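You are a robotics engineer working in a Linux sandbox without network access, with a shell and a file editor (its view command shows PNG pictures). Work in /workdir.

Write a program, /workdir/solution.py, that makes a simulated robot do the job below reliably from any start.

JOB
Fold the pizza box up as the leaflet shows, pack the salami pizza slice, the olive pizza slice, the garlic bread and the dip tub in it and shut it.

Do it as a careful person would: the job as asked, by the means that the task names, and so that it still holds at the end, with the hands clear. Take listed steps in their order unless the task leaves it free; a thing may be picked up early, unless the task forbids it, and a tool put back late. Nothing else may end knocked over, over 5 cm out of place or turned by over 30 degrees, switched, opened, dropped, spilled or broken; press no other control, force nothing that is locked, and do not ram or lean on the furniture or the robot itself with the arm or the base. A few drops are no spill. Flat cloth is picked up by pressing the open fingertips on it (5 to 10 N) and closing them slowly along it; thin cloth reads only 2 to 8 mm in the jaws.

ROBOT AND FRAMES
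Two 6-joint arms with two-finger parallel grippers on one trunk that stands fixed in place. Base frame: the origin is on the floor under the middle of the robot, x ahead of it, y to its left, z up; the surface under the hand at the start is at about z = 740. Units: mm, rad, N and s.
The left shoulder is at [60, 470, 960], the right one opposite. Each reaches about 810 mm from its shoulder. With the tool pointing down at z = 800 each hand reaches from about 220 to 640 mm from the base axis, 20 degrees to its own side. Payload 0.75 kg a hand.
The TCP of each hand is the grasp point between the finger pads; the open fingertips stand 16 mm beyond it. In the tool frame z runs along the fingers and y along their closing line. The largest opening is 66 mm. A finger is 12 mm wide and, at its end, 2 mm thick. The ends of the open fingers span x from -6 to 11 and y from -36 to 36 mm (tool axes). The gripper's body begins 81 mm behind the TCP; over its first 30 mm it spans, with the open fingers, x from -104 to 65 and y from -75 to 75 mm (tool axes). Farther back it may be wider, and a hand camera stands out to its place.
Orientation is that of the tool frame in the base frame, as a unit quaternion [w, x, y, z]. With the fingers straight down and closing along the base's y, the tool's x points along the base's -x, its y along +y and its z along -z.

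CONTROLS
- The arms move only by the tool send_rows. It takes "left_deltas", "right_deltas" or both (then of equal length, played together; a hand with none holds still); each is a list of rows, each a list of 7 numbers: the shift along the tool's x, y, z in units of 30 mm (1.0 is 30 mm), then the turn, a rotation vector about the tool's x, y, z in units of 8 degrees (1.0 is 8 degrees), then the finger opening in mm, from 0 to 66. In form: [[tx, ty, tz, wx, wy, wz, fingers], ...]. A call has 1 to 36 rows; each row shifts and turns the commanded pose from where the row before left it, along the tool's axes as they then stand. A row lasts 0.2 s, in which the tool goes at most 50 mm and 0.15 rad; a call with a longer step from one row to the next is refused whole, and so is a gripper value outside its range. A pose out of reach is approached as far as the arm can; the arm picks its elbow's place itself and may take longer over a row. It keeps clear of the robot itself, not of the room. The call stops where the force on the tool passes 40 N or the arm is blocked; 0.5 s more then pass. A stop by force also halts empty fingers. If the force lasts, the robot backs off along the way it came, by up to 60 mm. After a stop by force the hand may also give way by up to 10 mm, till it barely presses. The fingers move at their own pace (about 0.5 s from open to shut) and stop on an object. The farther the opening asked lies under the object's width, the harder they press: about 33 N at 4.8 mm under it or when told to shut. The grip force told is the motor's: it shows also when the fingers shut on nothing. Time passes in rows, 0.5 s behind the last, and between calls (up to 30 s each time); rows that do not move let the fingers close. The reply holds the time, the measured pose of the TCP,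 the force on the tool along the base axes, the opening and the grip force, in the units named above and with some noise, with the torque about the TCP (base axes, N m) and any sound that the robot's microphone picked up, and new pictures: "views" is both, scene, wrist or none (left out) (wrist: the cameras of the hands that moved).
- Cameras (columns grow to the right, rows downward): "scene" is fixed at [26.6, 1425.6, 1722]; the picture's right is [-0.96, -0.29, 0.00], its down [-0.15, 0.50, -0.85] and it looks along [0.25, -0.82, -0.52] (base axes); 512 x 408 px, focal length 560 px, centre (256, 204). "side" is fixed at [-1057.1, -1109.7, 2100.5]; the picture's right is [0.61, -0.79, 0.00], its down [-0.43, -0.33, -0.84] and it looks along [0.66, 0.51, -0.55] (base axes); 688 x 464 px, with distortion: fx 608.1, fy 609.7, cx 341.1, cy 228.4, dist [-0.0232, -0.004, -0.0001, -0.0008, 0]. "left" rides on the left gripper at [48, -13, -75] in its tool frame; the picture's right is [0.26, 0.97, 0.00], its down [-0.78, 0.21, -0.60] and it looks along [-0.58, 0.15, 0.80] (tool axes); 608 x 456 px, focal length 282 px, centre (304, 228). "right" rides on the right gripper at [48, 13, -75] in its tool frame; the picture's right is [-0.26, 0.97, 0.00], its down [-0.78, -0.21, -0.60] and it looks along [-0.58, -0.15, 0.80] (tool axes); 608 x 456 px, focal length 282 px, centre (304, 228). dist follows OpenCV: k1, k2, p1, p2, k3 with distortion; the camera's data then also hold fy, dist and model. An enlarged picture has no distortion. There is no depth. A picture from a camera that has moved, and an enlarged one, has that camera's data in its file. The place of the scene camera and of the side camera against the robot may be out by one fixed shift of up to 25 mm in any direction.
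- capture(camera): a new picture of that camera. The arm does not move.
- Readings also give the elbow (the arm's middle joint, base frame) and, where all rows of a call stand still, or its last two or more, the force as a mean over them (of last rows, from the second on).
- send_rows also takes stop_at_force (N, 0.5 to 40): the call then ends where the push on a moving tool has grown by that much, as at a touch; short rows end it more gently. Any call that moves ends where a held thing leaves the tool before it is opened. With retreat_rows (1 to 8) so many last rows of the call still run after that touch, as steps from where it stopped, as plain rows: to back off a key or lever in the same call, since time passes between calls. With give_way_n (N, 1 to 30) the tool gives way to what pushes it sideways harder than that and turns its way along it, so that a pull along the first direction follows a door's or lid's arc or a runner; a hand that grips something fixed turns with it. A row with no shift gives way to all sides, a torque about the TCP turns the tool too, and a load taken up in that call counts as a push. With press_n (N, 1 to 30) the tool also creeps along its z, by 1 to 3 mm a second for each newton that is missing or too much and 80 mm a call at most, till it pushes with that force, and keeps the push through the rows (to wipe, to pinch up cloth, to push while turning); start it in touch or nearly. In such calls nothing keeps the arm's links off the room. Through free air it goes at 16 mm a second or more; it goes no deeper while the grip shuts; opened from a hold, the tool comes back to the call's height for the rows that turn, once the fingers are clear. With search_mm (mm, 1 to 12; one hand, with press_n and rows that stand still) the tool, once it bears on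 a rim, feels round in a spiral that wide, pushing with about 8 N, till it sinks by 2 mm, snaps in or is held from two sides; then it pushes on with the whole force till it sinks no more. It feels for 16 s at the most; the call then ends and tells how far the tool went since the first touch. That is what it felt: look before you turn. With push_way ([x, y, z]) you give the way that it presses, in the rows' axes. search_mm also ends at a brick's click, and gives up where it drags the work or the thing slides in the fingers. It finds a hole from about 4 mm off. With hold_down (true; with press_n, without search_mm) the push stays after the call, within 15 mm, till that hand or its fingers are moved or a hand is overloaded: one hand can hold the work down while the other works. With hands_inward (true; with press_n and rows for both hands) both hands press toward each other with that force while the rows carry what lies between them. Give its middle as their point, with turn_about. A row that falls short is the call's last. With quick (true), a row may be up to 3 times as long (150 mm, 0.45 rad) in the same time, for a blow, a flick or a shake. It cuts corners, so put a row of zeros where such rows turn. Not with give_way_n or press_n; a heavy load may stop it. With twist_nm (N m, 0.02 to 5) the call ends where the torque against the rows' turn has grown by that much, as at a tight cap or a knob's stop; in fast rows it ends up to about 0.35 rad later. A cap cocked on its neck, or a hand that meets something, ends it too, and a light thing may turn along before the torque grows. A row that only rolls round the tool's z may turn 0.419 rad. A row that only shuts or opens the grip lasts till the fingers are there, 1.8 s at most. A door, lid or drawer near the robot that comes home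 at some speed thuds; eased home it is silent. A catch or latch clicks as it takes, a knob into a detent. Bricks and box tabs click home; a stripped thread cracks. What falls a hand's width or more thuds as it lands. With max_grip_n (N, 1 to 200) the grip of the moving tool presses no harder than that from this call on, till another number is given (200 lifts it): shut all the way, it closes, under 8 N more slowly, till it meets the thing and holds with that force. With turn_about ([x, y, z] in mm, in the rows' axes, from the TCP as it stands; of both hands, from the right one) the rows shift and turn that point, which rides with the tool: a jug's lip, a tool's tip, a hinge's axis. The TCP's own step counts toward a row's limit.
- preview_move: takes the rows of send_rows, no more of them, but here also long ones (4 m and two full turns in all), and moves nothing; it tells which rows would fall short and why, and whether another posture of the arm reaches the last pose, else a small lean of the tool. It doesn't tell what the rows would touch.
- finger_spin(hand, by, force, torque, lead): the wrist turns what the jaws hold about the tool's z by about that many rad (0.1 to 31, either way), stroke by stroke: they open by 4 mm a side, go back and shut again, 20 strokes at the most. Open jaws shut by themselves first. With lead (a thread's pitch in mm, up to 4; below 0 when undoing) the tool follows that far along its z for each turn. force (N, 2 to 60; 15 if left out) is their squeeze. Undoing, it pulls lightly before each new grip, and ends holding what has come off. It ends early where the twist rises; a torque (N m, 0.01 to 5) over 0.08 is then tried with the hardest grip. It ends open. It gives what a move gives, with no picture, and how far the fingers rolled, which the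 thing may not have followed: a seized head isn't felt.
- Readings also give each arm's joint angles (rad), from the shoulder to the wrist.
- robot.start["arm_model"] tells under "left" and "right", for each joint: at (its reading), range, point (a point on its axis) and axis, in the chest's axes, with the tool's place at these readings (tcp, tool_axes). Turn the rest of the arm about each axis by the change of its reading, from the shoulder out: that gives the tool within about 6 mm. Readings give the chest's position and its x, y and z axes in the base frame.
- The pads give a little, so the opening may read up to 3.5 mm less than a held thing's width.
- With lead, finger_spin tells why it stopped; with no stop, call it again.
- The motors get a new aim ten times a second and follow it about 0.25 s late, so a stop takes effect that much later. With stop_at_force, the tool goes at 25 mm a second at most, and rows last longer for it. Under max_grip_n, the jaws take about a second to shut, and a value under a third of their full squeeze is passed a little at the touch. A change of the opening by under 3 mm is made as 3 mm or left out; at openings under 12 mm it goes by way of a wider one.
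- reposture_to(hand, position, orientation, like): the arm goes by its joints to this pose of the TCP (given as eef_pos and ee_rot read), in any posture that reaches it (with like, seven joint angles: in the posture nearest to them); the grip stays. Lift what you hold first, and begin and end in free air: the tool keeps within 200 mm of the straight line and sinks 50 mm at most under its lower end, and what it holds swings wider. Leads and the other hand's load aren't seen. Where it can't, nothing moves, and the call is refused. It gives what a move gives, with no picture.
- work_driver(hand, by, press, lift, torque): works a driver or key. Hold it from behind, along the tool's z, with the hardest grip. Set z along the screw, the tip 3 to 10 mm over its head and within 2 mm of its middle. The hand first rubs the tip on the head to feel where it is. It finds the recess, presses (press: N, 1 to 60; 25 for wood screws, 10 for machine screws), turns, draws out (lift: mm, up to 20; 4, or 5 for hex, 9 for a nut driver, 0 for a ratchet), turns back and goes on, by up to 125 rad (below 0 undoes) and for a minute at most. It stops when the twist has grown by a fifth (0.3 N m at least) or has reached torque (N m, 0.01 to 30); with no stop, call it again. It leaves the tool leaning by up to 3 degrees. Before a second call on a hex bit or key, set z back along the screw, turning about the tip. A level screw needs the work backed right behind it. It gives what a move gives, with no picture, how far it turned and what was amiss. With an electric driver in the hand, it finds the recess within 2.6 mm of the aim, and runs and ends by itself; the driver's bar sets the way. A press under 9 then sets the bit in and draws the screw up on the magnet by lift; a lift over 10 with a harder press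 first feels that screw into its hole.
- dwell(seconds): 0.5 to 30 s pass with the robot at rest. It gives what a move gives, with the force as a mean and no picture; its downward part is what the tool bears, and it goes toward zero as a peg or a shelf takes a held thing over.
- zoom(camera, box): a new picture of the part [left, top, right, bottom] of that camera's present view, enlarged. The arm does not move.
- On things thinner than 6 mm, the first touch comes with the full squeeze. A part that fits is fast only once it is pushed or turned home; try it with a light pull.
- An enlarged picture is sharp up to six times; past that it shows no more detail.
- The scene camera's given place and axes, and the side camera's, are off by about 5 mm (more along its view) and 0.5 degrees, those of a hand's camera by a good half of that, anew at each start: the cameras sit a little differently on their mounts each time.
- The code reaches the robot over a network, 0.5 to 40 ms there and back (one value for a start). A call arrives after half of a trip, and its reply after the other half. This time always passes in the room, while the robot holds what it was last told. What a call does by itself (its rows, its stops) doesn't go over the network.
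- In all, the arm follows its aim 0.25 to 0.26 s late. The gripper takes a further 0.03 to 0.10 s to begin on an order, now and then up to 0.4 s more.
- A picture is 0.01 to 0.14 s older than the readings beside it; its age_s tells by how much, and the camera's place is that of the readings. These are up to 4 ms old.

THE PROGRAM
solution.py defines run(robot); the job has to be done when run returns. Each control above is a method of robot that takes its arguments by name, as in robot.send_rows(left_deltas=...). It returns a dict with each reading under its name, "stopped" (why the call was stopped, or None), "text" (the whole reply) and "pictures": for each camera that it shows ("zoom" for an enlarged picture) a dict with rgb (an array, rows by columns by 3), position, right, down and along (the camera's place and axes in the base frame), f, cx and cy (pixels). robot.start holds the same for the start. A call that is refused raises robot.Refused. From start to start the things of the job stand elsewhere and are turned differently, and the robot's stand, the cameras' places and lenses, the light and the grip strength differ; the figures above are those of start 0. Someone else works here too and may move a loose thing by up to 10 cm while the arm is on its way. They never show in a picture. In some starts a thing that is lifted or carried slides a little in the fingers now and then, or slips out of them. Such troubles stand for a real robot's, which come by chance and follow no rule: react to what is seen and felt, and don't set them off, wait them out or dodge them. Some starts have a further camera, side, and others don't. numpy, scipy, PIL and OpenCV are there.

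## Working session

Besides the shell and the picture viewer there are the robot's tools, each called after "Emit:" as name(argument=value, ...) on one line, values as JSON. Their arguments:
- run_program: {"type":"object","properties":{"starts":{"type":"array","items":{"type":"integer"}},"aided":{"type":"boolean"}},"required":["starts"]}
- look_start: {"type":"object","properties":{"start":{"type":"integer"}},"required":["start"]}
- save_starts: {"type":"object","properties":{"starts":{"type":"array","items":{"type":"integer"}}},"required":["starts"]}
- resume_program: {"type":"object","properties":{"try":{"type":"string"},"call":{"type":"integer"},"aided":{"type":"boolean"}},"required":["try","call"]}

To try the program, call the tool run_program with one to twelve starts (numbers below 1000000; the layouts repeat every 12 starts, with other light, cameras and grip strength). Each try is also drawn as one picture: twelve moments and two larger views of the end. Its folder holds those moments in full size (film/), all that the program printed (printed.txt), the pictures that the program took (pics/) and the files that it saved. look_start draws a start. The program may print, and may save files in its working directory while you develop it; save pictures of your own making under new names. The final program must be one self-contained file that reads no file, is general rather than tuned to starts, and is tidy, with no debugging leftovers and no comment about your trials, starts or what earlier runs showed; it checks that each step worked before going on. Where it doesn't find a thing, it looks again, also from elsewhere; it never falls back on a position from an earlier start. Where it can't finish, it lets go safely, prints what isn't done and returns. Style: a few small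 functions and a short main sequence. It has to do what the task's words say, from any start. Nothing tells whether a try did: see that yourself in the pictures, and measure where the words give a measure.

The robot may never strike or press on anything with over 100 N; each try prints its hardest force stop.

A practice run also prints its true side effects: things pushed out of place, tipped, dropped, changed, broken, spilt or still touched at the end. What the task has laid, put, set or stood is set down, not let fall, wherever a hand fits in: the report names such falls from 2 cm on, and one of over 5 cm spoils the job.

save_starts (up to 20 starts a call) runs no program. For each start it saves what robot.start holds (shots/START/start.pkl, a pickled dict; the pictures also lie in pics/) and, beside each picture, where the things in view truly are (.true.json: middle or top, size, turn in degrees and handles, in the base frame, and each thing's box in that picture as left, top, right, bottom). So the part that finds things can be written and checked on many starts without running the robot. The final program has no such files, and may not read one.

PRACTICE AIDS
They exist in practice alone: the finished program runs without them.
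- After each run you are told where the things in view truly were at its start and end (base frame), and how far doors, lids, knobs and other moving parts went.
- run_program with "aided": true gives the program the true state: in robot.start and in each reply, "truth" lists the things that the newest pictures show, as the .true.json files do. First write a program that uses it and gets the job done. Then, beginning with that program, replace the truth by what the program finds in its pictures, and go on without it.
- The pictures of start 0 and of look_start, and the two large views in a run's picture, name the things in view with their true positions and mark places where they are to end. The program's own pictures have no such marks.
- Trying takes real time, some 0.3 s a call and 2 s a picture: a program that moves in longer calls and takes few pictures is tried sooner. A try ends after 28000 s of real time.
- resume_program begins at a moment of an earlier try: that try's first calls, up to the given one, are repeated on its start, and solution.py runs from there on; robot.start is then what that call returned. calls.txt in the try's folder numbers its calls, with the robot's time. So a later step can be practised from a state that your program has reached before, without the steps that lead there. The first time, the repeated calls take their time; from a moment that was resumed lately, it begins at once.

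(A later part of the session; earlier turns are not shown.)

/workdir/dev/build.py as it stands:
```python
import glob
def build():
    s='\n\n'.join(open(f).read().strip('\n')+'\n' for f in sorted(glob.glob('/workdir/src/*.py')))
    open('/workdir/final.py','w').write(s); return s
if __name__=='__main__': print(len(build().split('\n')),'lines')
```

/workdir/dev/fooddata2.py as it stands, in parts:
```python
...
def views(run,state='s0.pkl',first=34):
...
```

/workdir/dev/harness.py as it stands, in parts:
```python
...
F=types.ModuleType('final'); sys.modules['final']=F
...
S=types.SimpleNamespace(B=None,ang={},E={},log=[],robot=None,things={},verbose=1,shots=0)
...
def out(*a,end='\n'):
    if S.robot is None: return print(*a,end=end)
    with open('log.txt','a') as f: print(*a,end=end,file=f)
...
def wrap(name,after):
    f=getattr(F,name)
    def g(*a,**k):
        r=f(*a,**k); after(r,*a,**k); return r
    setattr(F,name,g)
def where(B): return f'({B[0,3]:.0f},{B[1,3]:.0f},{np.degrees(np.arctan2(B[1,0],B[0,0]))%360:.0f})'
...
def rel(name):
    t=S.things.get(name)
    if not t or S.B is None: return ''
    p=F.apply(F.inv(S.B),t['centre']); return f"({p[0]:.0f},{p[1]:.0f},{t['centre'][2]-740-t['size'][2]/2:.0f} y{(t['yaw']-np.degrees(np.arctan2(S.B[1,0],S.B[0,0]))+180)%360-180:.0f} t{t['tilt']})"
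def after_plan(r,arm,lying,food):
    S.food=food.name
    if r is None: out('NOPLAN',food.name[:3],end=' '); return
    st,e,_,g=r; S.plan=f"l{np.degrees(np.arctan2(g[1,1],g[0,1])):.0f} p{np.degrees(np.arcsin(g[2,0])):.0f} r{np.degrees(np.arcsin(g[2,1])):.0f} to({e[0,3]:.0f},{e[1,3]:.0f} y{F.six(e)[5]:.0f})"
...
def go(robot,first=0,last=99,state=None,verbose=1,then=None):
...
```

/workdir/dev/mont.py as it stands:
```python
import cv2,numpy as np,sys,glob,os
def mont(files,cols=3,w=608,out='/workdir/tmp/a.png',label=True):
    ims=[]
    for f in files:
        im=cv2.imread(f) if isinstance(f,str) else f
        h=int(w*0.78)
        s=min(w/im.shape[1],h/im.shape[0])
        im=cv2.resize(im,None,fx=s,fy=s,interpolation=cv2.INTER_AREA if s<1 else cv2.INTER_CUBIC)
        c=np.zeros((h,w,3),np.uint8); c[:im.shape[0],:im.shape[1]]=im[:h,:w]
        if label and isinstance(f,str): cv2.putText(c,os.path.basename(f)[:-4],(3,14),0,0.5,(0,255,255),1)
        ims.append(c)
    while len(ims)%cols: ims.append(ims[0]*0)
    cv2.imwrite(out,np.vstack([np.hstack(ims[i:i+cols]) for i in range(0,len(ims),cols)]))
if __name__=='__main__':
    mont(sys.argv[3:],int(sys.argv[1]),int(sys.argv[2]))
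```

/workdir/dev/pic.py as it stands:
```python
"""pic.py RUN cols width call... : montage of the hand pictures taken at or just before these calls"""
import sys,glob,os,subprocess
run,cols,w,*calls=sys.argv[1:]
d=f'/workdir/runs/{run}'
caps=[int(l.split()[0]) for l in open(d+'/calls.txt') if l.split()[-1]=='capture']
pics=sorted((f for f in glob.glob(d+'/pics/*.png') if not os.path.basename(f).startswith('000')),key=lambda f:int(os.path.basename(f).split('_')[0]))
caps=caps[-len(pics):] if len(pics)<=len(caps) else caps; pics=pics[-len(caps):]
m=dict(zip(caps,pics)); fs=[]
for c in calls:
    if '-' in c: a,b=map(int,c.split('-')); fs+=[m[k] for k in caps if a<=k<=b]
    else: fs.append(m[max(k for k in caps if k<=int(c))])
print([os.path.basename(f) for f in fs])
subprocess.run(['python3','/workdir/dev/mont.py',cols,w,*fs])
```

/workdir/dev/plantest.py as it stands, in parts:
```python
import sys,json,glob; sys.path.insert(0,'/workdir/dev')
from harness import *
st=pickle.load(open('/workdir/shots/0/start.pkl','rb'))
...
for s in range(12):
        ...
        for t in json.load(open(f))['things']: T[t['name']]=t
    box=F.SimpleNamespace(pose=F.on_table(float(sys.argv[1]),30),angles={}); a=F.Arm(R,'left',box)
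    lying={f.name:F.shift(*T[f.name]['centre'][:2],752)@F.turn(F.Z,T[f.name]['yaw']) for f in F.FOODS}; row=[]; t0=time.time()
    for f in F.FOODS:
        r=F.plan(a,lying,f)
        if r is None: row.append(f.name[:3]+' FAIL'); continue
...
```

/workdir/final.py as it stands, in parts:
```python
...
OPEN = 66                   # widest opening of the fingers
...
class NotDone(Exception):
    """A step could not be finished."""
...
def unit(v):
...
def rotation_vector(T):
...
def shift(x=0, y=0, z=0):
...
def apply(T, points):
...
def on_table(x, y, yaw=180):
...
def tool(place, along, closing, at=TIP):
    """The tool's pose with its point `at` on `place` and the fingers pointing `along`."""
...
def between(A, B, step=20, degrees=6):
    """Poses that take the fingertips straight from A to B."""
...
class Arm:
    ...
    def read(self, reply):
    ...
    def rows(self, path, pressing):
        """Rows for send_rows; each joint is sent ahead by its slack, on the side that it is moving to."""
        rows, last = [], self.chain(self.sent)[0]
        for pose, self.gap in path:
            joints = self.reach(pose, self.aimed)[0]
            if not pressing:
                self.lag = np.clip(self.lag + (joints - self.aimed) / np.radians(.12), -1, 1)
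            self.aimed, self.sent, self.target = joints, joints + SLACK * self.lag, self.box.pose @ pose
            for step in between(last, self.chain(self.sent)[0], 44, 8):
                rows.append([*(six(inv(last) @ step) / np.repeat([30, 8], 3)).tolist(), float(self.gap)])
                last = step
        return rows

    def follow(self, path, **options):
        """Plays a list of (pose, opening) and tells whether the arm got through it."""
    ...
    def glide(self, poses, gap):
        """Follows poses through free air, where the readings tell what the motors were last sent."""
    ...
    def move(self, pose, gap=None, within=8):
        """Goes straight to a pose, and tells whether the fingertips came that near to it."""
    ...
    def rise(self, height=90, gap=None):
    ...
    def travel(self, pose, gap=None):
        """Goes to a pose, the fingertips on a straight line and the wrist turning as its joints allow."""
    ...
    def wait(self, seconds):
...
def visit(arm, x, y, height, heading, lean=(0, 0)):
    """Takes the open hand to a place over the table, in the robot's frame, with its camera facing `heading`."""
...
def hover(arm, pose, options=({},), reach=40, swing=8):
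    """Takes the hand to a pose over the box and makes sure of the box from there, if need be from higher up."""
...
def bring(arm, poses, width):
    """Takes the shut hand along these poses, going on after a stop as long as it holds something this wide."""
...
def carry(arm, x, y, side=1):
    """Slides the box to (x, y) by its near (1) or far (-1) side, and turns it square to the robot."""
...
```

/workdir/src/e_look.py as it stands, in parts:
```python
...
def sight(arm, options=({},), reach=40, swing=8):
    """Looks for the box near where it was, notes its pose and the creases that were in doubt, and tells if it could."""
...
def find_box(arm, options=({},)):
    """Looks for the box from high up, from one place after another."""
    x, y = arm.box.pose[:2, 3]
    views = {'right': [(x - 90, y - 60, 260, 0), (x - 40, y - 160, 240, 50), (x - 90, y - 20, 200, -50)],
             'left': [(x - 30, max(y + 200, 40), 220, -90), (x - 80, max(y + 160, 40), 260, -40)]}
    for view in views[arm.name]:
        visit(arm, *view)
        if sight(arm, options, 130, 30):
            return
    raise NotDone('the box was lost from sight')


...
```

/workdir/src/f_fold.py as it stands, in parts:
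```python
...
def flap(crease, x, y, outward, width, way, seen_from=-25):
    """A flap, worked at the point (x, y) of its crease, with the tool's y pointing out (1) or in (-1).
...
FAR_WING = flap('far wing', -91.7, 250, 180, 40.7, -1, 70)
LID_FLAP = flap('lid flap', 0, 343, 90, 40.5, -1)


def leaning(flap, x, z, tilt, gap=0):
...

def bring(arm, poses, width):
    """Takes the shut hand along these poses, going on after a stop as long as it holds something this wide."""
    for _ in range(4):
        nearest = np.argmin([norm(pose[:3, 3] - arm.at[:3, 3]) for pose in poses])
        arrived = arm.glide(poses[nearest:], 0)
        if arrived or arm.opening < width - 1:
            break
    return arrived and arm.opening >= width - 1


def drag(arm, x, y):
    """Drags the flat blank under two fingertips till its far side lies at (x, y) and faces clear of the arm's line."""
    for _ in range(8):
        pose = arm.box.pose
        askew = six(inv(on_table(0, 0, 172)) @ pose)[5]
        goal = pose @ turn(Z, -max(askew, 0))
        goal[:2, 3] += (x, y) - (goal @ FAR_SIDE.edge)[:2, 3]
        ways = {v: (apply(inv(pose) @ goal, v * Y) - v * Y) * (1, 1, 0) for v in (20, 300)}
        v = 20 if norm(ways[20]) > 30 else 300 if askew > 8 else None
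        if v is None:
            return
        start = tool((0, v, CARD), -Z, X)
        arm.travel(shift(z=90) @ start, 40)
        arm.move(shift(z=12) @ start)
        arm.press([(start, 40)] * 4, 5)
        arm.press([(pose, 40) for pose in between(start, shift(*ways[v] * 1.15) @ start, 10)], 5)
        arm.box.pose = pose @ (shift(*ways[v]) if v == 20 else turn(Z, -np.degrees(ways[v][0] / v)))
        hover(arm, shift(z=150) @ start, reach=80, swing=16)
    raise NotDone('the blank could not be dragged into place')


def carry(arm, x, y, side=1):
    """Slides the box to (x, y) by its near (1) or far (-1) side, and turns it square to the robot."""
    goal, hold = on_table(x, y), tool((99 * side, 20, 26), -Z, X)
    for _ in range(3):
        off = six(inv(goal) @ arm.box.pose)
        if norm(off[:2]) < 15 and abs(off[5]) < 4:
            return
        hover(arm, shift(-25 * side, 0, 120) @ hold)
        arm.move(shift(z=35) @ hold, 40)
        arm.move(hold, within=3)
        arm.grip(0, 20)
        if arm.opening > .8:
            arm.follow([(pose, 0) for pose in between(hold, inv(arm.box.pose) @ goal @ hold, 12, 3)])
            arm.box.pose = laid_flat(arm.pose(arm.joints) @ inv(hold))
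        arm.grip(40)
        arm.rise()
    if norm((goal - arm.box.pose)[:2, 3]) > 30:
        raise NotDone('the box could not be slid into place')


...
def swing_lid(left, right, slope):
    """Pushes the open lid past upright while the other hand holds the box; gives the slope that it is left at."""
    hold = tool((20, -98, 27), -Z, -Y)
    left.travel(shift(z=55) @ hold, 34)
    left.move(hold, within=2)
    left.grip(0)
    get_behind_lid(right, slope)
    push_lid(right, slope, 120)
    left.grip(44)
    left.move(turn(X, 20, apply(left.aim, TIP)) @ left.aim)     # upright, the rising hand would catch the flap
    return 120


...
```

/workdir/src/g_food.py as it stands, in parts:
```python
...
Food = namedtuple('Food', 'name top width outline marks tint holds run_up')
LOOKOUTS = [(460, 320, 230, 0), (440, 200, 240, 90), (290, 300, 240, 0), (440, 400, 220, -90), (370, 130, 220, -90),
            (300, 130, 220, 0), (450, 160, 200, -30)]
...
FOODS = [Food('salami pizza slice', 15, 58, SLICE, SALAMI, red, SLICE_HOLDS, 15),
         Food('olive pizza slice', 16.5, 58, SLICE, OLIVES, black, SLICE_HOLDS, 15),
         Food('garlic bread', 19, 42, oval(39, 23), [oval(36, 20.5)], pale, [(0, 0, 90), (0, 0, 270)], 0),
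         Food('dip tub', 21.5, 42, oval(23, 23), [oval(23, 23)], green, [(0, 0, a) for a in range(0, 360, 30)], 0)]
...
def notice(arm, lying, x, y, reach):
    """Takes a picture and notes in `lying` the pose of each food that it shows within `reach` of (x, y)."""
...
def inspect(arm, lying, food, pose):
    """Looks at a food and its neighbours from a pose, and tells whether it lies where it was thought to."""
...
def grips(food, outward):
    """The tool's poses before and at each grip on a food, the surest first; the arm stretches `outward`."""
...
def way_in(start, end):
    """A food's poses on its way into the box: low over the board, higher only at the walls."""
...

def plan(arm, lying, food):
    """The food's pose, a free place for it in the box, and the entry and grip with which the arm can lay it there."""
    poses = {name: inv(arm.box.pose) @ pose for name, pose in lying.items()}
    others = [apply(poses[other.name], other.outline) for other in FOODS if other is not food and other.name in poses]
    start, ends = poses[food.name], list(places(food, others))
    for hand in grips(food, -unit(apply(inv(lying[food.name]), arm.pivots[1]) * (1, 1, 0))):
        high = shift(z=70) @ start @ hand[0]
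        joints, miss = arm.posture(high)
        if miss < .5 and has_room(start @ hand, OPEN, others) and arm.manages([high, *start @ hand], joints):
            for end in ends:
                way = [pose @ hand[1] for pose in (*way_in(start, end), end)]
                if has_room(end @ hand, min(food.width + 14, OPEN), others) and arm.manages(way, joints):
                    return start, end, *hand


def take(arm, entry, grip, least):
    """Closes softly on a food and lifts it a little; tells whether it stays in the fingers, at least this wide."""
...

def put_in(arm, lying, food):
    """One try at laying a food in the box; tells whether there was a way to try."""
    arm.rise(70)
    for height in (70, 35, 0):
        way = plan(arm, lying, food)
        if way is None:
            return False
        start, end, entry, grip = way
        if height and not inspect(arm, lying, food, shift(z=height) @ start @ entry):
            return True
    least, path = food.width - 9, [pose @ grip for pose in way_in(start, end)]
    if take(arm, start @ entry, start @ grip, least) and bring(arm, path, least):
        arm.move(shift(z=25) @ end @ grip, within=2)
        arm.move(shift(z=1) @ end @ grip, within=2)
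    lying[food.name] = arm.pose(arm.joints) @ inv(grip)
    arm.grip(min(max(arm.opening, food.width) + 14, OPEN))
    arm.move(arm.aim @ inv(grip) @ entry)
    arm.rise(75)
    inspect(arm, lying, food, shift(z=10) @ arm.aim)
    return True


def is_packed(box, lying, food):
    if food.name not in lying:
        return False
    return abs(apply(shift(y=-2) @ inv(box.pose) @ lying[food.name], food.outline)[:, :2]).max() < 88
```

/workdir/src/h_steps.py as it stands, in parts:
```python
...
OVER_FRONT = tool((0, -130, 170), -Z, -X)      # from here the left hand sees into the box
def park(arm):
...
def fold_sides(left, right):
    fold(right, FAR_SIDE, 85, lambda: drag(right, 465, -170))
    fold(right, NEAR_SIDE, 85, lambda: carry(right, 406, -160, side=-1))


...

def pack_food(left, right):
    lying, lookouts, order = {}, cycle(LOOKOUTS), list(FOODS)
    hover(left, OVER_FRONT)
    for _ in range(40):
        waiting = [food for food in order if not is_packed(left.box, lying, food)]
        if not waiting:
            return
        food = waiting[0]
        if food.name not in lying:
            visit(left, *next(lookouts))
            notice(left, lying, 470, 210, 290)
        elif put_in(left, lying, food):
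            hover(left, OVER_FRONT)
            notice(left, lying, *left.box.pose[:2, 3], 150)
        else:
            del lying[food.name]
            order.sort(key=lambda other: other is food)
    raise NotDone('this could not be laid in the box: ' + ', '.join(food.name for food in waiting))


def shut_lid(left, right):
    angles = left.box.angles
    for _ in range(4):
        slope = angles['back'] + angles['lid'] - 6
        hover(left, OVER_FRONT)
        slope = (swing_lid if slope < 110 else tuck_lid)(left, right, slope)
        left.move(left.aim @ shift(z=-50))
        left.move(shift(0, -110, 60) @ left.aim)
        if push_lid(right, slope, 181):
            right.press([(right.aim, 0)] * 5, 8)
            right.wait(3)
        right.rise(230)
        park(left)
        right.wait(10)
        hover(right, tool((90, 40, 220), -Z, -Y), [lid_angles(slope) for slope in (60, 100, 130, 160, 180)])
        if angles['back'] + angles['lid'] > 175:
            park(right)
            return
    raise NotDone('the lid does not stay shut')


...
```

```bash
cd /workdir; python3 - <<'E'
p='src/g_food.py'; s=open(p).read()
a=s.index('def put_in('); b=s.index('def is_packed(')
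s=s[:a]+'''def approach(arm, lying, food, lookouts):
    """Finds a food and comes down over it, looking again on the way; gives the plan for it, or None if there is none."""
    for _ in range(12):
        if food.name not in lying:
            visit(arm, *next(lookouts))
            notice(arm, lying, 470, 210, 290)
            continue
        arm.rise(70)
        for height in (70, 35, 0):
            way = plan(arm, lying, food)
            if way is None or height == 0:
                return way
            if not inspect(arm, lying, food, shift(z=height) @ way.start @ way.entry):
                break


def put_in(arm, lying, food, way):
    """One try at laying a food in the box; tells whether it fell from the fingers on the way."""
    start, end, entry, grip = way
    least = food.width - 9
    taken = take(arm, start @ entry, start @ grip, least)
    held = taken and bring(arm, [pose @ grip for pose in way_in(start, end)], least)
    for pose in (shift(z=25) @ end @ grip, shift(z=1) @ end @ grip):
        held = held and bring(arm, between(arm.aim, pose), least)
        if held:
            arm.move(pose, within=2)
    lying[food.name] = arm.pose(arm.joints) @ inv(grip)
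    arm.grip(min(max(arm.opening, food.width) + 14, OPEN))
    arm.move(arm.aim @ inv(grip) @ entry)
    arm.rise(75)
    inspect(arm, lying, food, shift(z=10) @ arm.aim)
    return taken and not held


'''+s[b:]
s=s.replace("return start, end, *hand","return Plan(start, end, *hand)")
s=s.replace("LOOKOUTS = ","Plan = namedtuple('Plan', 'start end entry grip')\nLOOKOUTS = ",1)
open(p,'w').write(s)
p='src/h_steps.py'; s=open(p).read()
a=s.index('def pack_food('); b=s.index('def shut_lid(')
s=s[:a]+'''def pack_food(left, right):
    """Lays the foods in the box.  One that fell is laid again; for one that can't be got at, the box is slid aside."""
    lying, order, fallen = {}, list(FOODS), None
    lookouts, stands = cycle(LOOKOUTS), cycle([(322, -20), (345, 30)])
    for _ in range(20):
        hover(left, OVER_FRONT)
        notice(left, lying, *left.box.pose[:2, 3], 150)
        waiting = [food for food in order if food is fallen or not is_packed(left.box, lying, food)]
        if not waiting:
            return
        food, fallen = waiting[0], None
        way = approach(left, lying, food, lookouts)
        if way is None:
            lying.pop(food.name, None)
            order.sort(key=lambda other: other is food)
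            park(left)
            carry(right, *next(stands))
            park(right)
        elif put_in(left, lying, food, way):
            fallen = food
    raise NotDone('this could not be laid in the box: ' + ', '.join(food.name for food in waiting))


'''+s[b:]
open(p,'w').write(s)
E
cat > solution.py <<'E'
import sys; sys.path.insert(0,'/workdir/dev')
from harness import *
import cv2
DROP={'sal':[128],'oli':[60],'gar':[130],'dip':[116]}
def run(robot):
    b0=F.bring
    def b(arm,poses,w):
        d=DROP.get(S.food[:3]) if w and len(poses)>8 else None
        if not d: return b0(arm,poses,w)
        at=d.pop(0); fine=[p for a,c in zip(poses,poses[1:]) for p in F.between(a,c,3)]
        stop=next((p for p in fine if abs(F.apply(p,F.TIP)[:2]).max()<at),fine[-1])
        b0(arm,[p for p in poses if abs(F.apply(p,F.TIP)[:2]).max()>at]+[stop],w)
        arm.grip(66); arm.wait(1); out(f'DROP{at}',rel(S.food),end=' '); return False
    F.bring=b
    wrap('carry',lambda r,*a,**k: out('\nCARRY',where(S.B),rel(S.food)))
    go(robot,6,7,'086_start18/s5.pkl',verbose=2)
E
```

```text
(no output)
```

Emit:
resume_program(try="086_start18", call=1168, aided=true)

```text
start 18: the program ran to its end; ended at 1990 s after 63 calls; force stops 0; side effects: salami pizza broken; salami pizza was dropped, not set down; picture: runs/092_start18/film.png
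truly, at the start (base frame, mm): pizza box middle [447.0, -327.0, 741.0], turned -173.0 degrees; salami pizza slice middle [643.0, 251.0, 762.0], turned 166.0 degrees; pizza box inside top [448.0, -328.0, 743.0], turned -173.0 degrees; olive pizza slice middle [548.0, 261.0, 762.0], turned -19.0 degrees; garlic bread middle [463.0, 297.0, 761.0], turned 79.0 degrees; dip tub middle [388.0, 320.0, 763.0], turned 73.0 degrees; pizza board middle [523.0, 278.0, 746.0], turned 73.0 degrees; pizza box inner wall middle [424.0, -148.0, 741.0], turned to 0.0 degrees (shut 90.0, open 0.0); pizza box right front ear middle [311.0, -216.0, 741.0], turned to -0.0 degrees (shut 90.0, open 0.0); pizza box wall top middle [428.0, -175.0, 741.0], turned to -0.0 degrees (shut 90.0, open 0.0); pizza box front wall middle [431.0, -202.0, 741.0], turned to -0.0 degrees (shut 90.0, open 0.0); pizza box left front ear middle [550.0, -185.0, 741.0], turned to -0.0 degrees (shut 90.0, open 0.0); pizza box right side middle [328.0, -342.0, 741.0], turned to 0.0 degrees (shut 90.0, open 0.0); pizza box left side middle [567.0, -311.0, 741.0], turned to 0.0 degrees (shut 90.0, open 0.0)
truly, at the end (base frame, mm): pizza box middle [522.0, 50.0, 741.0], turned -125.0 degrees; salami pizza slice middle [454.0, 213.0, 746.0], turned -134.0 degrees; pizza box inside top [523.0, 49.0, 743.0], turned -125.0 degrees; olive pizza slice middle [548.0, 262.0, 762.0], turned -19.0 degrees; garlic bread middle [463.0, 298.0, 761.0], turned 79.0 degrees; dip tub middle [388.0, 321.0, 763.0], turned 73.0 degrees; pizza box wall top middle [441.0, 107.0, 790.0], turned to 81.2 degrees (shut 90.0, open 0.0); pizza box front wall middle [439.0, 109.0, 766.0], turned to 89.5 degrees (shut 90.0, open 0.0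); pizza box inner wall middle [444.0, 105.0, 767.0], turned to 97.8 degrees (shut 90.0, open 0.0); pizza board middle [523.0, 279.0, 746.0], turned 73.0 degrees; pizza box right side middle [466.0, -29.0, 766.0], turned to 89.6 degrees (shut 90.0, open 0.0); pizza box left side middle [578.0, 130.0, 766.0], turned to 88.7 degrees (shut 90.0, open 0.0); pizza box right lid wing middle [628.0, -139.0, 857.0], turned to 85.5 degrees (shut 90.0, open 0.0)
truly, parts that move: pizza box inner wall turns from 90 (shut) to 0 (open) degrees: 0 at the start, 0 to 98.8 on the way, 97.8 at the end; pizza box right front ear turns from 90 (shut) to 0 (open) degrees: -0 at the start, -0 to 89.6 on the way, 89.6 at the end; pizza box wall top turns from 90 (shut) to 0 (open) degrees: -0 at the start, -0 to 81.6 on the way, 81.2 at the end; pizza box front wall turns from 90 (shut) to 0 (open) degrees: -0 at the start, -0 to 89.6 on the way, 89.5 at the end; pizza box left front ear turns from 90 (shut) to 0 (open) degrees: -0 at the start, -0 to 89.8 on the way, 89.7 at the end; pizza box right side turns from 90 (shut) to 0 (open) degrees: 0 at the start, 0 to 89.7 on the way, 89.6 at the end; pizza box left side turns from 90 (shut) to 0 (open) degrees: 0 at the start, 0 to 88.7 on the way, 88.7 at the end; pizza box lid flap turns from 90 (shut) to 0 (open) degrees: 101.2 at the start, 101.2 to 101.2 on the way, 101.2 at the end
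NOT DONE 1231 the box was lost from sight
185s
```

```bash
cd /workdir; cat runs/092_start18/log.txt | cut -c1-520
```

```text
[e-0,-2,-1 h190-0] [86+12 -312,-216 (-308,-219,12 y-14 t0)] [91+12 -312,-213 (-308,-219,12 y-14 t0)] 
sal@1190 l-132 p-18 r0 to(50,-48 y45) True g56/4 DROP128 (-123,-137,0 y23 t0) [81+2 -125,-135 (-123,-137,0 y23 t0)] [e-1,-1,-1 h208-9] [85+2 -125,-135 (-123,-137,0 y23 t0)] [89+2 -124,-134 (-114,-124,0 y36 t0)] MISS@1212 -2,1,4 f-4,4,16 bring False g38 (-97,-144,-4 y-7 t3) 
sal@1219 l-48 p0 r0 to(30,-48 y-45) False g38/3 [63+12 -123,-168 (-94,-149,-4 y-9 t2)]  NOFIT@1227  NOFIT@1229  NOFIT@1231 
NOT DONE: the box was lost from sight

== fail @1231 (522,50,235) iw=98 nfe=90 wt=81 fro=90 ffe=90 ns=90 fs=89 nbe=86 bac=43 fbe=85 lf=101 fw=84 nw=86
```

```bash
cd /workdir; sed -n '1190,1232p' runs/092_start18/calls.txt | tr '\n' ';' | sed 's/send_rows/sr/g'; python3 dev/pic.py 092_start18 4 400 1195-1232
```

```text
1190 1926.9 s dwell;1191 1930.7 s sr;1192 1931.6 s sr;1193 1933.2 s dwell;1194 1934.1 s sr;1195 1934.9 s sr;1196 1935.7 s sr;1197 1935.7 s capture;1198 1939.1 s sr;1199 1939.1 s capture;1200 1939.7 s capture;1201 1945.7 s sr;1202 1945.8 s capture;1203 1952.7 s sr;1204 1952.8 s capture;1205 1959.7 s sr;1206 1960.4 s sr;1207 1961.2 s sr;1208 1962.0 s sr;1209 1963.4 s sr;1210 1964.1 s sr;1211 1964.9 s sr;1212 1965.6 s sr;1213 1967.2 s sr;1214 1968.0 s sr;1215 1968.7 s sr;1216 1969.5 s sr;1217 1970.4 s sr;1218 1973.0 s dwell;1219 1974.8 s sr;1220 1975.8 s sr;1221 1976.6 s sr;1222 1977.4 s sr;1223 1978.5 s sr;1224 1979.3 s sr;1225 1979.4 s capture;1226 1984.9 s sr;1227 1985.0 s capture;1228 1986.8 s sr;1229 1986.9 s capture;1230 1990.3 s sr;1231 1990.4 s capture;['1266_left.png', '1268_left.png', '1269_left.png', '1271_left.png', '1273_left.png',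 '1295_left.png', '1297_left.png', '1299_left.png', '1301_left.png']
```

View /workdir/tmp/a.png

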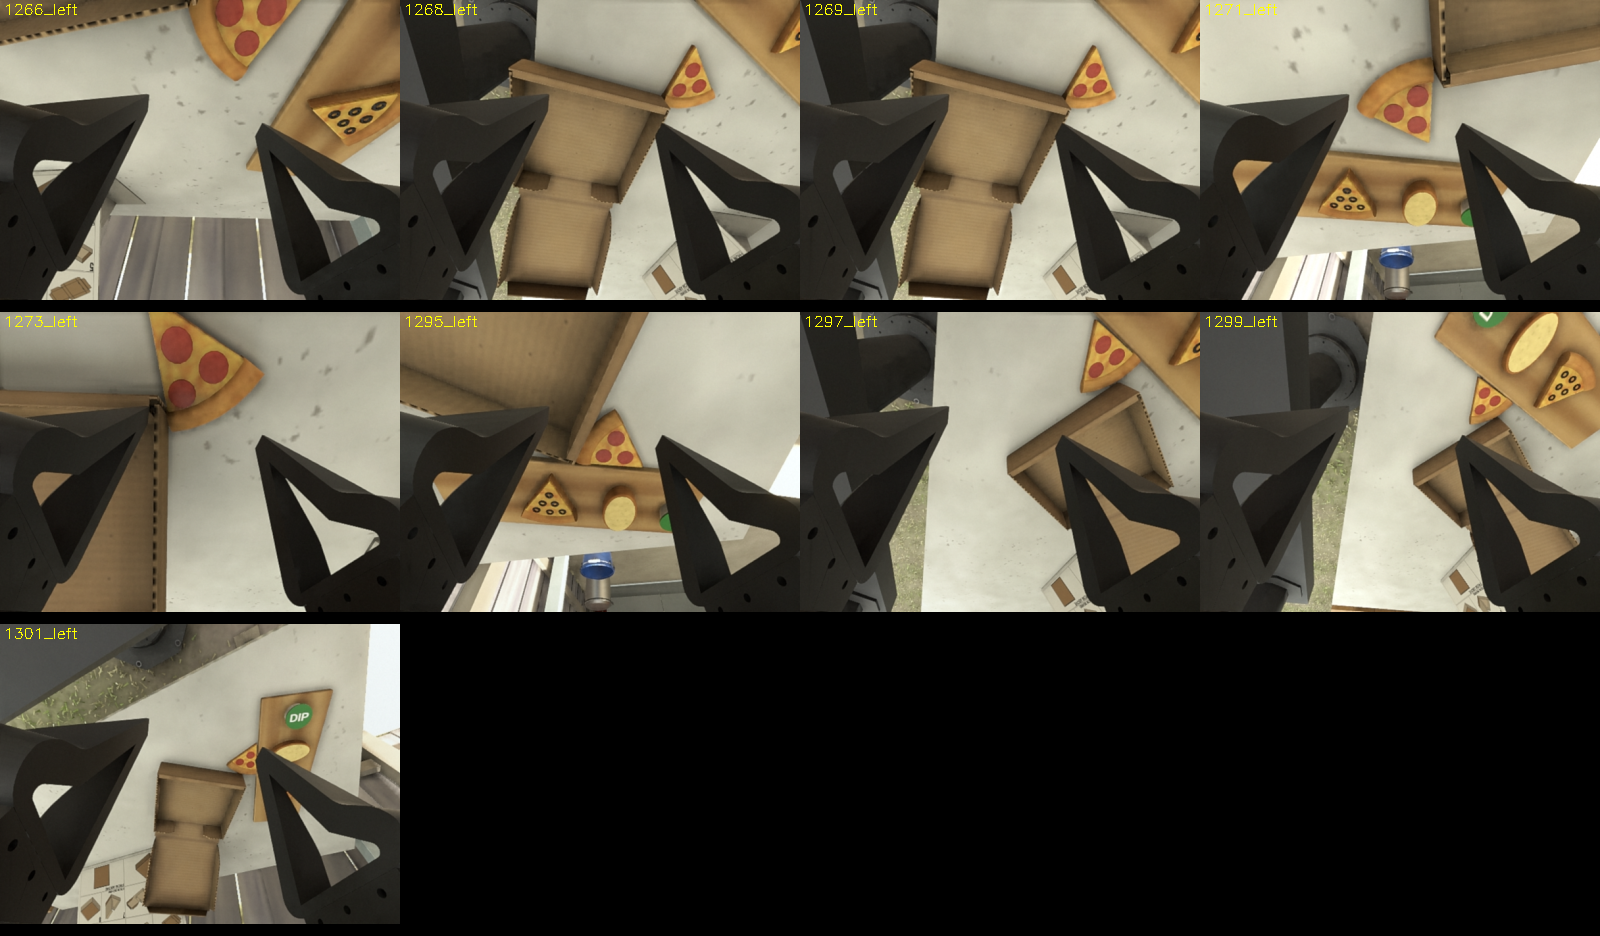

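View /workdir/runs/092_start18/film.png

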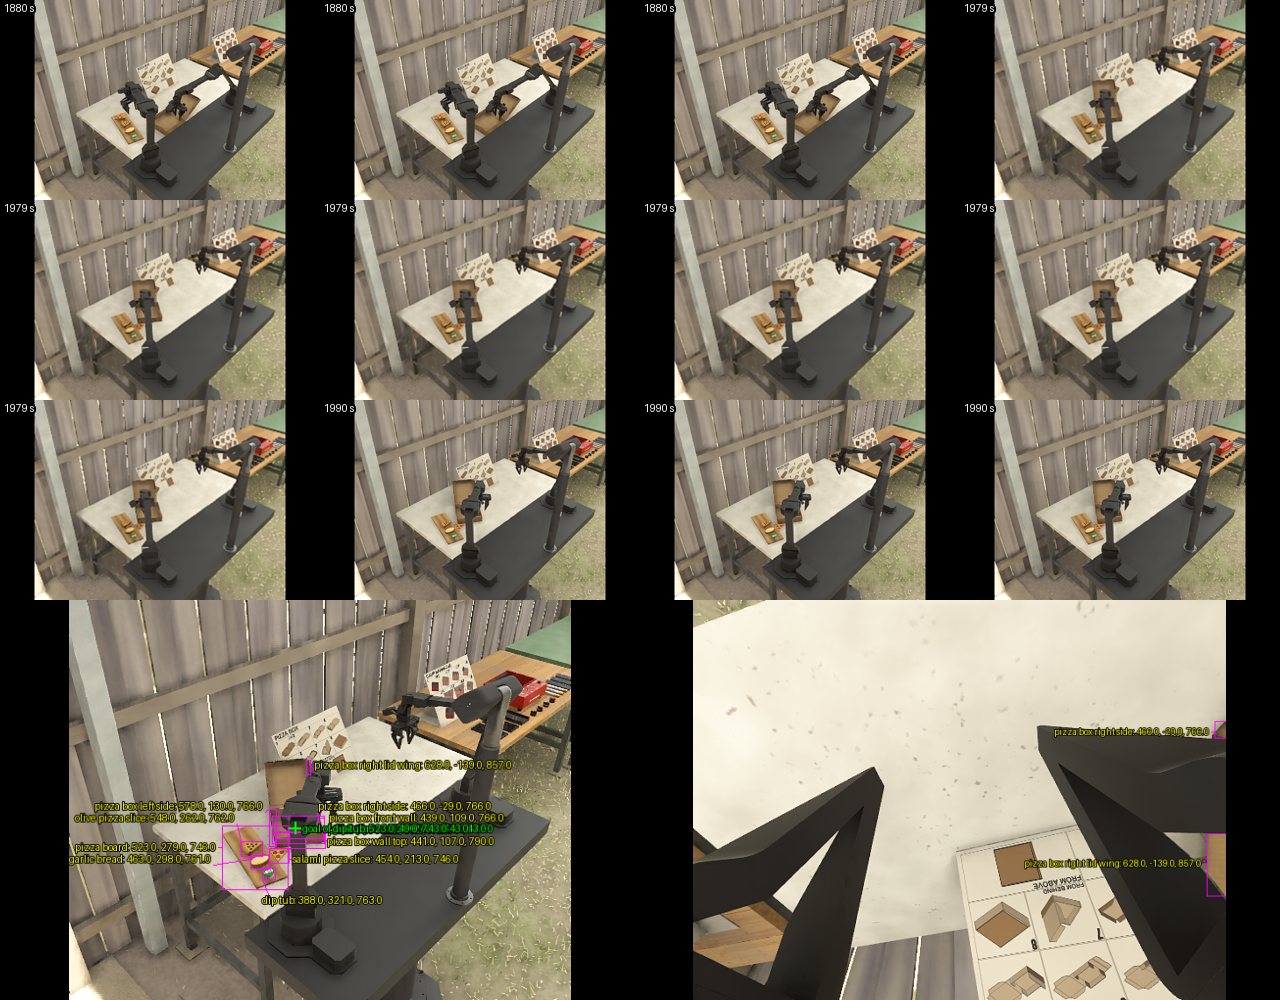

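```bash
cd /workdir; python3 - <<'E'
p='src/g_food.py'; s=open(p).read()
s=s.replace('''def plan(arm, lying, food):
    """The food's pose, a free place for it in the box, and the entry and grip with which the arm can lay it there."""
''','''def needs_turn(arm, pose):
    return norm(rotation_vector(inv(arm.aim) @ pose)) > 20


def plan(arm, lying, food, close):
    """The food's pose, a free place for it in the box, and the entry and grip with which the arm can lay it there.

    A hand that is `close` over the food keeps its heading if it can.
    """
''')
s=s.replace('''    for hand in grips(food, -unit(apply(inv(lying[food.name]), arm.pivots[1]) * (1, 1, 0))):
''','''    hands = grips(food, -unit(apply(inv(lying[food.name]), arm.pivots[1]) * (1, 1, 0)))
    for hand in sorted(hands, key=lambda hand: close and needs_turn(arm, start @ hand[0])):
''')
s=s.replace('''        arm.rise(70)
        for height in (70, 35, 0):
            way = plan(arm, lying, food)
            if way is None or height == 0:
                return way
            if not inspect(arm, lying, food, shift(z=height) @ way.start @ way.entry):
                break
''','''        arm.rise(85)
        for height, close in ((75, False), (35, True), (0, True)):
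            way = plan(arm, lying, food, close)
            if way is None:
                return None
            pose = shift(z=height) @ way.start @ way.entry
            if close and needs_turn(arm, pose) or height and not inspect(arm, lying, food, pose):
                break
        else:
            return way
''')
open(p,'w').write(s)
p='src/e_look.py'; s=open(p).read()
s=s.replace('''    for view in views[arm.name]:
        visit(arm, *view)
        if sight(arm, options, 130, 30):
''','''    for (reach, swing), view in product(((130, 30), (230, 60)), views[arm.name]):
        visit(arm, *view)
        if sight(arm, options, reach, swing):
''')
open(p,'w').write(s)
p='dev/harness.py'; s=open(p).read()
s=s.replace("def after_plan(r,arm,lying,food):","def after_plan(r,arm,lying,food,*a):")
open(p,'w').write(s)
E
sed -i 's/F.plan(a,lying,f)/F.plan(a,lying,f,False)/' dev/plantest.py; sed -i 's/F.on_table(float(sys.argv\[1\]),30)/F.on_table(float(sys.argv[1]),float(sys.argv[2]))/' dev/plantest.py; python3 dev/plantest.py 322 -20
```

```text
0 sal l-132 p0 r0 to(50,-48 y45) | oli l48 p0 r0 to(-30,-48 y45) | gar l-90 p0 r0 to(40,42 y45) | dip l-60 p-6 r0 to(-40,42 y-75) 3s
1 sal l48 p0 r0 to(50,-48 y45) | oli l-132 p0 r0 to(-30,-48 y45) | gar l90 p0 r0 to(40,42 y-135) | dip l180 p-6 r0 to(-40,42 y45) 3s
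2 sal l-132 p0 r0 to(50,-48 y45) | oli l48 p0 r0 to(-30,-48 y45) | gar l-90 p0 r0 to(40,42 y45) | dip l-60 p-6 r0 to(-40,42 y-75) 3s
3 sal l132 p0 r0 to(30,-48 y-45) | oli l-48 p0 r0 to(-50,-48 y-45) | gar l-90 p0 r0 to(40,42 y45) | dip l-150 p-6 r0 to(-40,42 y15) 3s
4 sal l-132 p-12 r0 to(50,-48 y45) | oli l48 p0 r0 to(-30,-48 y45) | gar l-90 p0 r0 to(40,42 y45) | dip l-60 p-6 r0 to(-40,42 y-75) 5s
5 sal l-132 p0 r0 to(50,-48 y45) | oli l48 p0 r0 to(-30,-48 y45) | gar l-90 p0 r0 to(40,42 y45) | dip l-60 p-6 r0 to(-40,42 y-75) 3s
6 sal l-48 p-18 r0 to(-54,-43 y-30) | oli l48 p0 r0 to(50,-48 y45) | gar l-90 p0 r0 to(40,42 y45) | dip l0 p6 r0 to(-40,42 y15) 5s
7 sal l48 p0 r0 to(50,-48 y45) | oli l-132 p0 r0 to(-30,-48 y45) | gar l90 p0 r0 to(40,42 y-135) | dip l180 p-24 r0 to(-40,42 y15) 19s
8 sal l-131 p-18 r4 to(50,-48 y45) | oli l48 p0 r0 to(-30,-48 y45) | gar l-90 p0 r0 to(40,42 y45) | dip l-30 p-6 r0 to(-40,42 y-105) 9s
9 sal l-132 p0 r0 to(50,-48 y45) | oli l48 p0 r0 to(-30,-48 y45) | gar l-90 p0 r0 to(40,42 y45) | dip l-90 p-6 r0 to(-40,42 y-45) 3s
10 sal l-132 p0 r0 to(50,-48 y45) | oli l48 p0 r0 to(-30,-48 y45) | gar l-90 p0 r0 to(40,42 y45) | dip l-30 p-6 r0 to(-40,42 y-105) 3s
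11 sal l-130 p-24 r4 to(50,-48 y45) | oli l48 p0 r0 to(-30,-48 y45) | gar l-90 p0 r0 to(40,42 y45) | dip l-60 p6 r0 to(-40,42 y75) 6s
```

Emit:
resume_program(try="086_start18", call=1168, aided=true)

```text
start 18: the program ran to its end; ended at 2259 s after 210 calls; force stops 0; side effects: garlic bread was dropped, not set down; olive pizza was dropped, not set down; salami pizza slice was let fall 4 cm into its place; olive pizza slice was let fall 6 cm into its place; garlic bread was let fall 6 cm into its place; picture: runs/093_start18/film.png
truly, at the start (base frame, mm): pizza box middle [447.0, -327.0, 741.0], turned -173.0 degrees; salami pizza slice middle [643.0, 251.0, 762.0], turned 166.0 degrees; pizza box inside top [448.0, -328.0, 743.0], turned -173.0 degrees; olive pizza slice middle [548.0, 261.0, 762.0], turned -19.0 degrees; garlic bread middle [463.0, 297.0, 761.0], turned 79.0 degrees; dip tub middle [388.0, 320.0, 763.0], turned 73.0 degrees; pizza board middle [523.0, 278.0, 746.0], turned 73.0 degrees; pizza box inner wall middle [424.0, -148.0, 741.0], turned to 0.0 degrees (shut 90.0, open 0.0); pizza box right front ear middle [311.0, -216.0, 741.0], turned to -0.0 degrees (shut 90.0, open 0.0); pizza box wall top middle [428.0, -175.0, 741.0], turned to -0.0 degrees (shut 90.0, open 0.0); pizza box front wall middle [431.0, -202.0, 741.0], turned to -0.0 degrees (shut 90.0, open 0.0); pizza box left front ear middle [550.0, -185.0, 741.0], turned to -0.0 degrees (shut 90.0, open 0.0); pizza box right side middle [328.0, -342.0, 741.0], turned to 0.0 degrees (shut 90.0, open 0.0); pizza box left side middle [567.0, -311.0, 741.0], turned to 0.0 degrees (shut 90.0, open 0.0)
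truly, at the end (base frame, mm): pizza box middle [314.0, -13.0, 741.0], turned -179.0 degrees; salami pizza slice middle [444.0, 165.0, 750.0], turned -172.0 degrees; pizza box inside top [314.0, -15.0, 743.0], turned -179.0 degrees; olive pizza slice middle [269.0, 34.0, 753.0], turned -118.0 degrees; garlic bread middle [331.0, 149.0, 749.0], turned 38.0 degrees; dip tub middle [388.0, 320.0, 763.0], turned 73.0 degrees; pizza box right side middle [218.0, -15.0, 766.0], turned to 90.0 degrees (shut 90.0, open 0.0); pizza box right back ear middle [247.0, -115.0, 765.0], turned to 85.6 degrees (shut 90.0, open 0.0); pizza box back wall middle [317.0, -135.0, 754.0], turned to 30.9 degrees (shut 90.0, open 0.0); pizza box wall top middle [312.0, 85.0, 790.0], turned to 80.7 degrees (shut 90.0, open 0.0); pizza box inner wall middle [312.0, 82.0, 767.0], turned to 98.3 degrees (shut 90.0, open 0.0); pizza box front wall middle [312.0, 89.0, 766.0], turned to 89.5 degrees (shut 90.0, open 0.0); pizza box right lid wing middle [225.0, -236.0, 831.0], turned to 85.7 degrees (shut 90.0, open 0.0); pizza box left back ear middle [386.0, -112.0, 766.0], turned to 84.9 degrees (shut 90.0, open 0.0); pizza box left side middle [411.0, -11.0, 766.0], turned to 88.7 degrees (shut 90.0, open 0.0); pizza box lid middle [319.0, -240.0, 813.0], turned to -1.7 degrees (shut 90.0, open 0.0)
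truly, parts that move: pizza box inner wall turns from 90 (shut) to 0 (open) degrees: 0 at the start, 0 to 98.3 on the way, 98.3 at the end; pizza box right front ear turns from 90 (shut) to 0 (open) degrees: -0 at the start, -0 to 89.6 on the way, 89.6 at the end; pizza box wall top turns from 90 (shut) to 0 (open) degrees: -0 at the start, -0 to 80.7 on the way, 80.7 at the end; pizza box front wall turns from 90 (shut) to 0 (open) degrees: -0 at the start, -0 to 89.5 on the way, 89.5 at the end; pizza box left front ear turns from 90 (shut) to 0 (open) degrees: -0 at the start, -0 to 89.6 on the way, 89.6 at the end; pizza box right side turns from 90 (shut) to 0 (open) degrees: 0 at the start, 0 to 90 on the way, 90 at the end; pizza box left side turns from 90 (shut) to 0 (open) degrees: 0 at the start, 0 to 88.7 on the way, 88.7 at the end; pizza box lid flap turns from 90 (shut) to 0 (open) degrees: 101.2 at the start, 101.2 to 101.2 on the way, 101.2 at the end
NOT DONE 1378 the box could not be slid into place
637s
```

```bash
cd /workdir; cat runs/093_start18/log.txt | cut -c1-520
```

```text
[e0,-2,-1 h194-0] [86+12 -312,-216 (-308,-219,12 y-14 t0)] [86+12 -312,-213 (-308,-219,12 y-14 t0)] [90+12 -312,-213 (-308,-219,12 y-14 t0)]  >>1188 ['stopped in row 2 (left hand): the held thing left the tool; the comman'] 
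sal@1191 l-132 p-18 r0 to(50,-48 y45) True g58/2 DROP128 (-115,-135,11 y3 t50) [27+0 none (-115,-135,11 y3 t50)] [e-1,-1,-1 h216-3] [e2,-2,1 h81-0] 
CARRY (315,-18,181) (-131,-181,0 y7 t0)
[e-1,-1,-1 h175-0] [86+12 -237,-278 (-237,-276,12 y160 t0)] [85+12 -237,-278 (-237,-276,12 y160 t0)] 
oli@1253 l48 p0 r0 to(50,-48 y45) True g61/2 DROP60 (24,-72,3 y63 t0) [81+2 24,-72 (24,-72,3 y63 t0)] [e-1,-1,-1 h205-0] [81+2 22,-71 (24,-72,3 y63 t0)] [82+2 23,-71 (24,-72,3 y63 t0)] MISS@1275 -1,1,4 f-3,8,-5 
oli@1281 l132 p18 r0 to(45,-52 y60) True g58/2 [83+2 44,-51 (44,-48,3 y61 t0)] [e-1,-1,-1 h227-0] [93+12 -155,-307 (-155,-307,12 y-102 t0)] [92+12 -154,-307 (-155,-307,12 y-102 t0)] [92+12 -154,-307 (-155,-307,12 y-102 t0)] 
gar@1313 l-90 p0 r0 to(-40,-38 y-135) True g44/6 DROP130 (-20,-162,0 y-143 t180) [27+0 none (-20,-162,0 y-143 t180)] [e-0,-1,-1 h211-0] [e1,-0,1 h122-9]  >>1351 ['right hand out of reach, approached as far as the arm can: row 4 (row ']  >>1352 ['right hand out of reach, approached as far as the arm can: row 2 (row ']  >>1353 ['right hand out of reach, approached as far as the arm can: row 1 (row ']  >>1354 ['right hand out of reach, approached as far as the arm can: row 1 (row ']  >>1355 ['right hand out of reach, 
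NOT DONE: the box could not be slid into place

== fail @1378 (314,-13,181) iw=98 nfe=90 wt=81 fro=90 ffe=90 ns=90 fs=89 nbe=86 bac=31 fbe=85 lf=101 fw=84 nw=86
```

```bash
cd /workdir
python3 - <<'E'
p='src/g_food.py'; s=open(p).read()
a=s.index('def put_in('); b=s.index("    lying[food.name] = arm.pose(arm.joints)")
s=s[:a]+'''def put_in(arm, lying, food, way):
    """One try at laying a food in the box.  If it has slid in the fingers, they keep higher so as not to land on it."""
    start, end, entry, grip = way
    firm, loose = food.width - 9, 8
    held = take(arm, start @ entry, start @ grip, firm)
    held = held and bring(arm, [pose @ grip for pose in way_in(start, end)], loose)
    for pose, least in ((shift(z=22) @ end @ grip, loose), (shift(z=1) @ end @ grip, firm)):
        held = held and arm.opening > least and bring(arm, between(arm.aim, pose), least)
        if held:
            arm.move(pose, within=2)
'''+s[b:]
s=s.replace("    return taken and not held\n","")
open(p,'w').write(s)

p='src/f_fold.py'; s=open(p).read()
a=s.index('def bring('); b=s.index('def drag(')
s=s[:a]+'''def bring(arm, poses, width):
    """Takes the shut hand along these poses, going on after a stop as long as it holds something this wide."""
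    for _ in range(6):
        nearest = np.argmin([norm(pose[:3, 3] - arm.at[:3, 3]) for pose in poses])
        if arm.glide(poses[nearest:], 0):
            return arm.opening >= width - 1
        arm.follow([(arm.aim, 0)] * 12)         # time for empty fingers to shut
        if arm.opening < width - 1:
            break
    return False


'''+s[b:]
s=s.replace('''def carry(arm, x, y, side=1):
    """Slides the box to (x, y) by its near (1) or far (-1) side, and turns it square to the robot."""
    goal, hold = on_table(x, y), tool((99 * side, 20, 26), -Z, X)
''','''def carry(arm, x, y, hold=NEAR_HOLD):
    """Slides the box to (x, y) by one of its walls, and turns it square to the robot."""
    goal = on_table(x, y)
''')
s=s.replace("hover(arm, shift(-25 * side, 0, 120) @ hold)","hover(arm, shift(-hold[0, 3] / 4, 0, 120) @ hold)")
s=s.replace('''LID_FLAP = flap('lid flap', 0, 343, 90, 40.5, -1)
''','''LID_FLAP = flap('lid flap', 0, 343, 90, 40.5, -1)
NEAR_HOLD, FAR_HOLD, FRONT_HOLD = tool((99, 20, 26), -Z, X), tool((-99, 20, 26), -Z, X), tool((20, -98, 27), -Z, -Y)
''')
s=s.replace('''    hold = tool((20, -98, 27), -Z, -Y)
    left.travel(shift(z=55) @ hold, 34)
    left.move(hold, within=2)
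''','''    left.travel(shift(z=55) @ FRONT_HOLD, 34)
    left.move(FRONT_HOLD, within=2)
''')
open(p,'w').write(s)

p='src/h_steps.py'; s=open(p).read()
s=s.replace("side=-1))","FAR_HOLD))")
a=s.index('def pack_food('); b=s.index('def shut_lid(')
s=s[:a]+'''def pack_food(left, right):
    """Lays the foods in the box; where one can't be got at, the box is slid aside and the others come first."""
    lying, order = {}, list(FOODS)
    lookouts, stands = cycle(LOOKOUTS), cycle([(325, -20), (350, 30)])
    for _ in range(20):
        hover(left, OVER_FRONT)
        notice(left, lying, *left.box.pose[:2, 3], 150)
        waiting = [food for food in order if not is_packed(left.box, lying, food)]
        if not waiting:
            return
        food = waiting[0]
        way = approach(left, lying, food, lookouts)
        if way:
            put_in(left, lying, food, way)
        else:
            lying.pop(food.name, None)
            order.sort(key=lambda other: other is food)
            carry(left, *next(stands), FRONT_HOLD)
    raise NotDone('this could not be laid in the box: ' + ', '.join(food.name for food in waiting))


'''+s[b:]
open(p,'w').write(s)
E
cat > solution.py <<'E'
import sys; sys.path.insert(0,'/workdir/dev')
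from harness import *
import cv2
DROP={'sal':[128],'gar':[150],'dip':[112]}
def run(robot):
    b0=F.bring
    def b(arm,poses,w):
        d=DROP.get(S.food[:3]) if w and len(poses)>8 else None
        if not d: return b0(arm,poses,w)
        at=d.pop(0); fine=[p for a,c in zip(poses,poses[1:]) for p in F.between(a,c,3)]
        stop=next((p for p in fine if abs(F.apply(p,F.TIP)[:2]).max()<at),fine[-1])
        b0(arm,[p for p in poses if abs(F.apply(p,F.TIP)[:2]).max()>at]+[stop],w)
        arm.grip(66); arm.wait(1); out(f'DROP{at}',rel(S.food),end=' '); return False
    F.bring=b
    wrap('carry',lambda r,*a,**k: out('\nCARRY',where(S.B),rel(S.food)))
    a0=F.approach; first=[1]
    def a(*k):
        if S.food[:3]=='oli' and first and first.pop(): return None
        return a0(*k)
    F.approach=a
    go(robot,6,7,'086_start18/s5.pkl',verbose=2)
E
```

```text
(no output)
```

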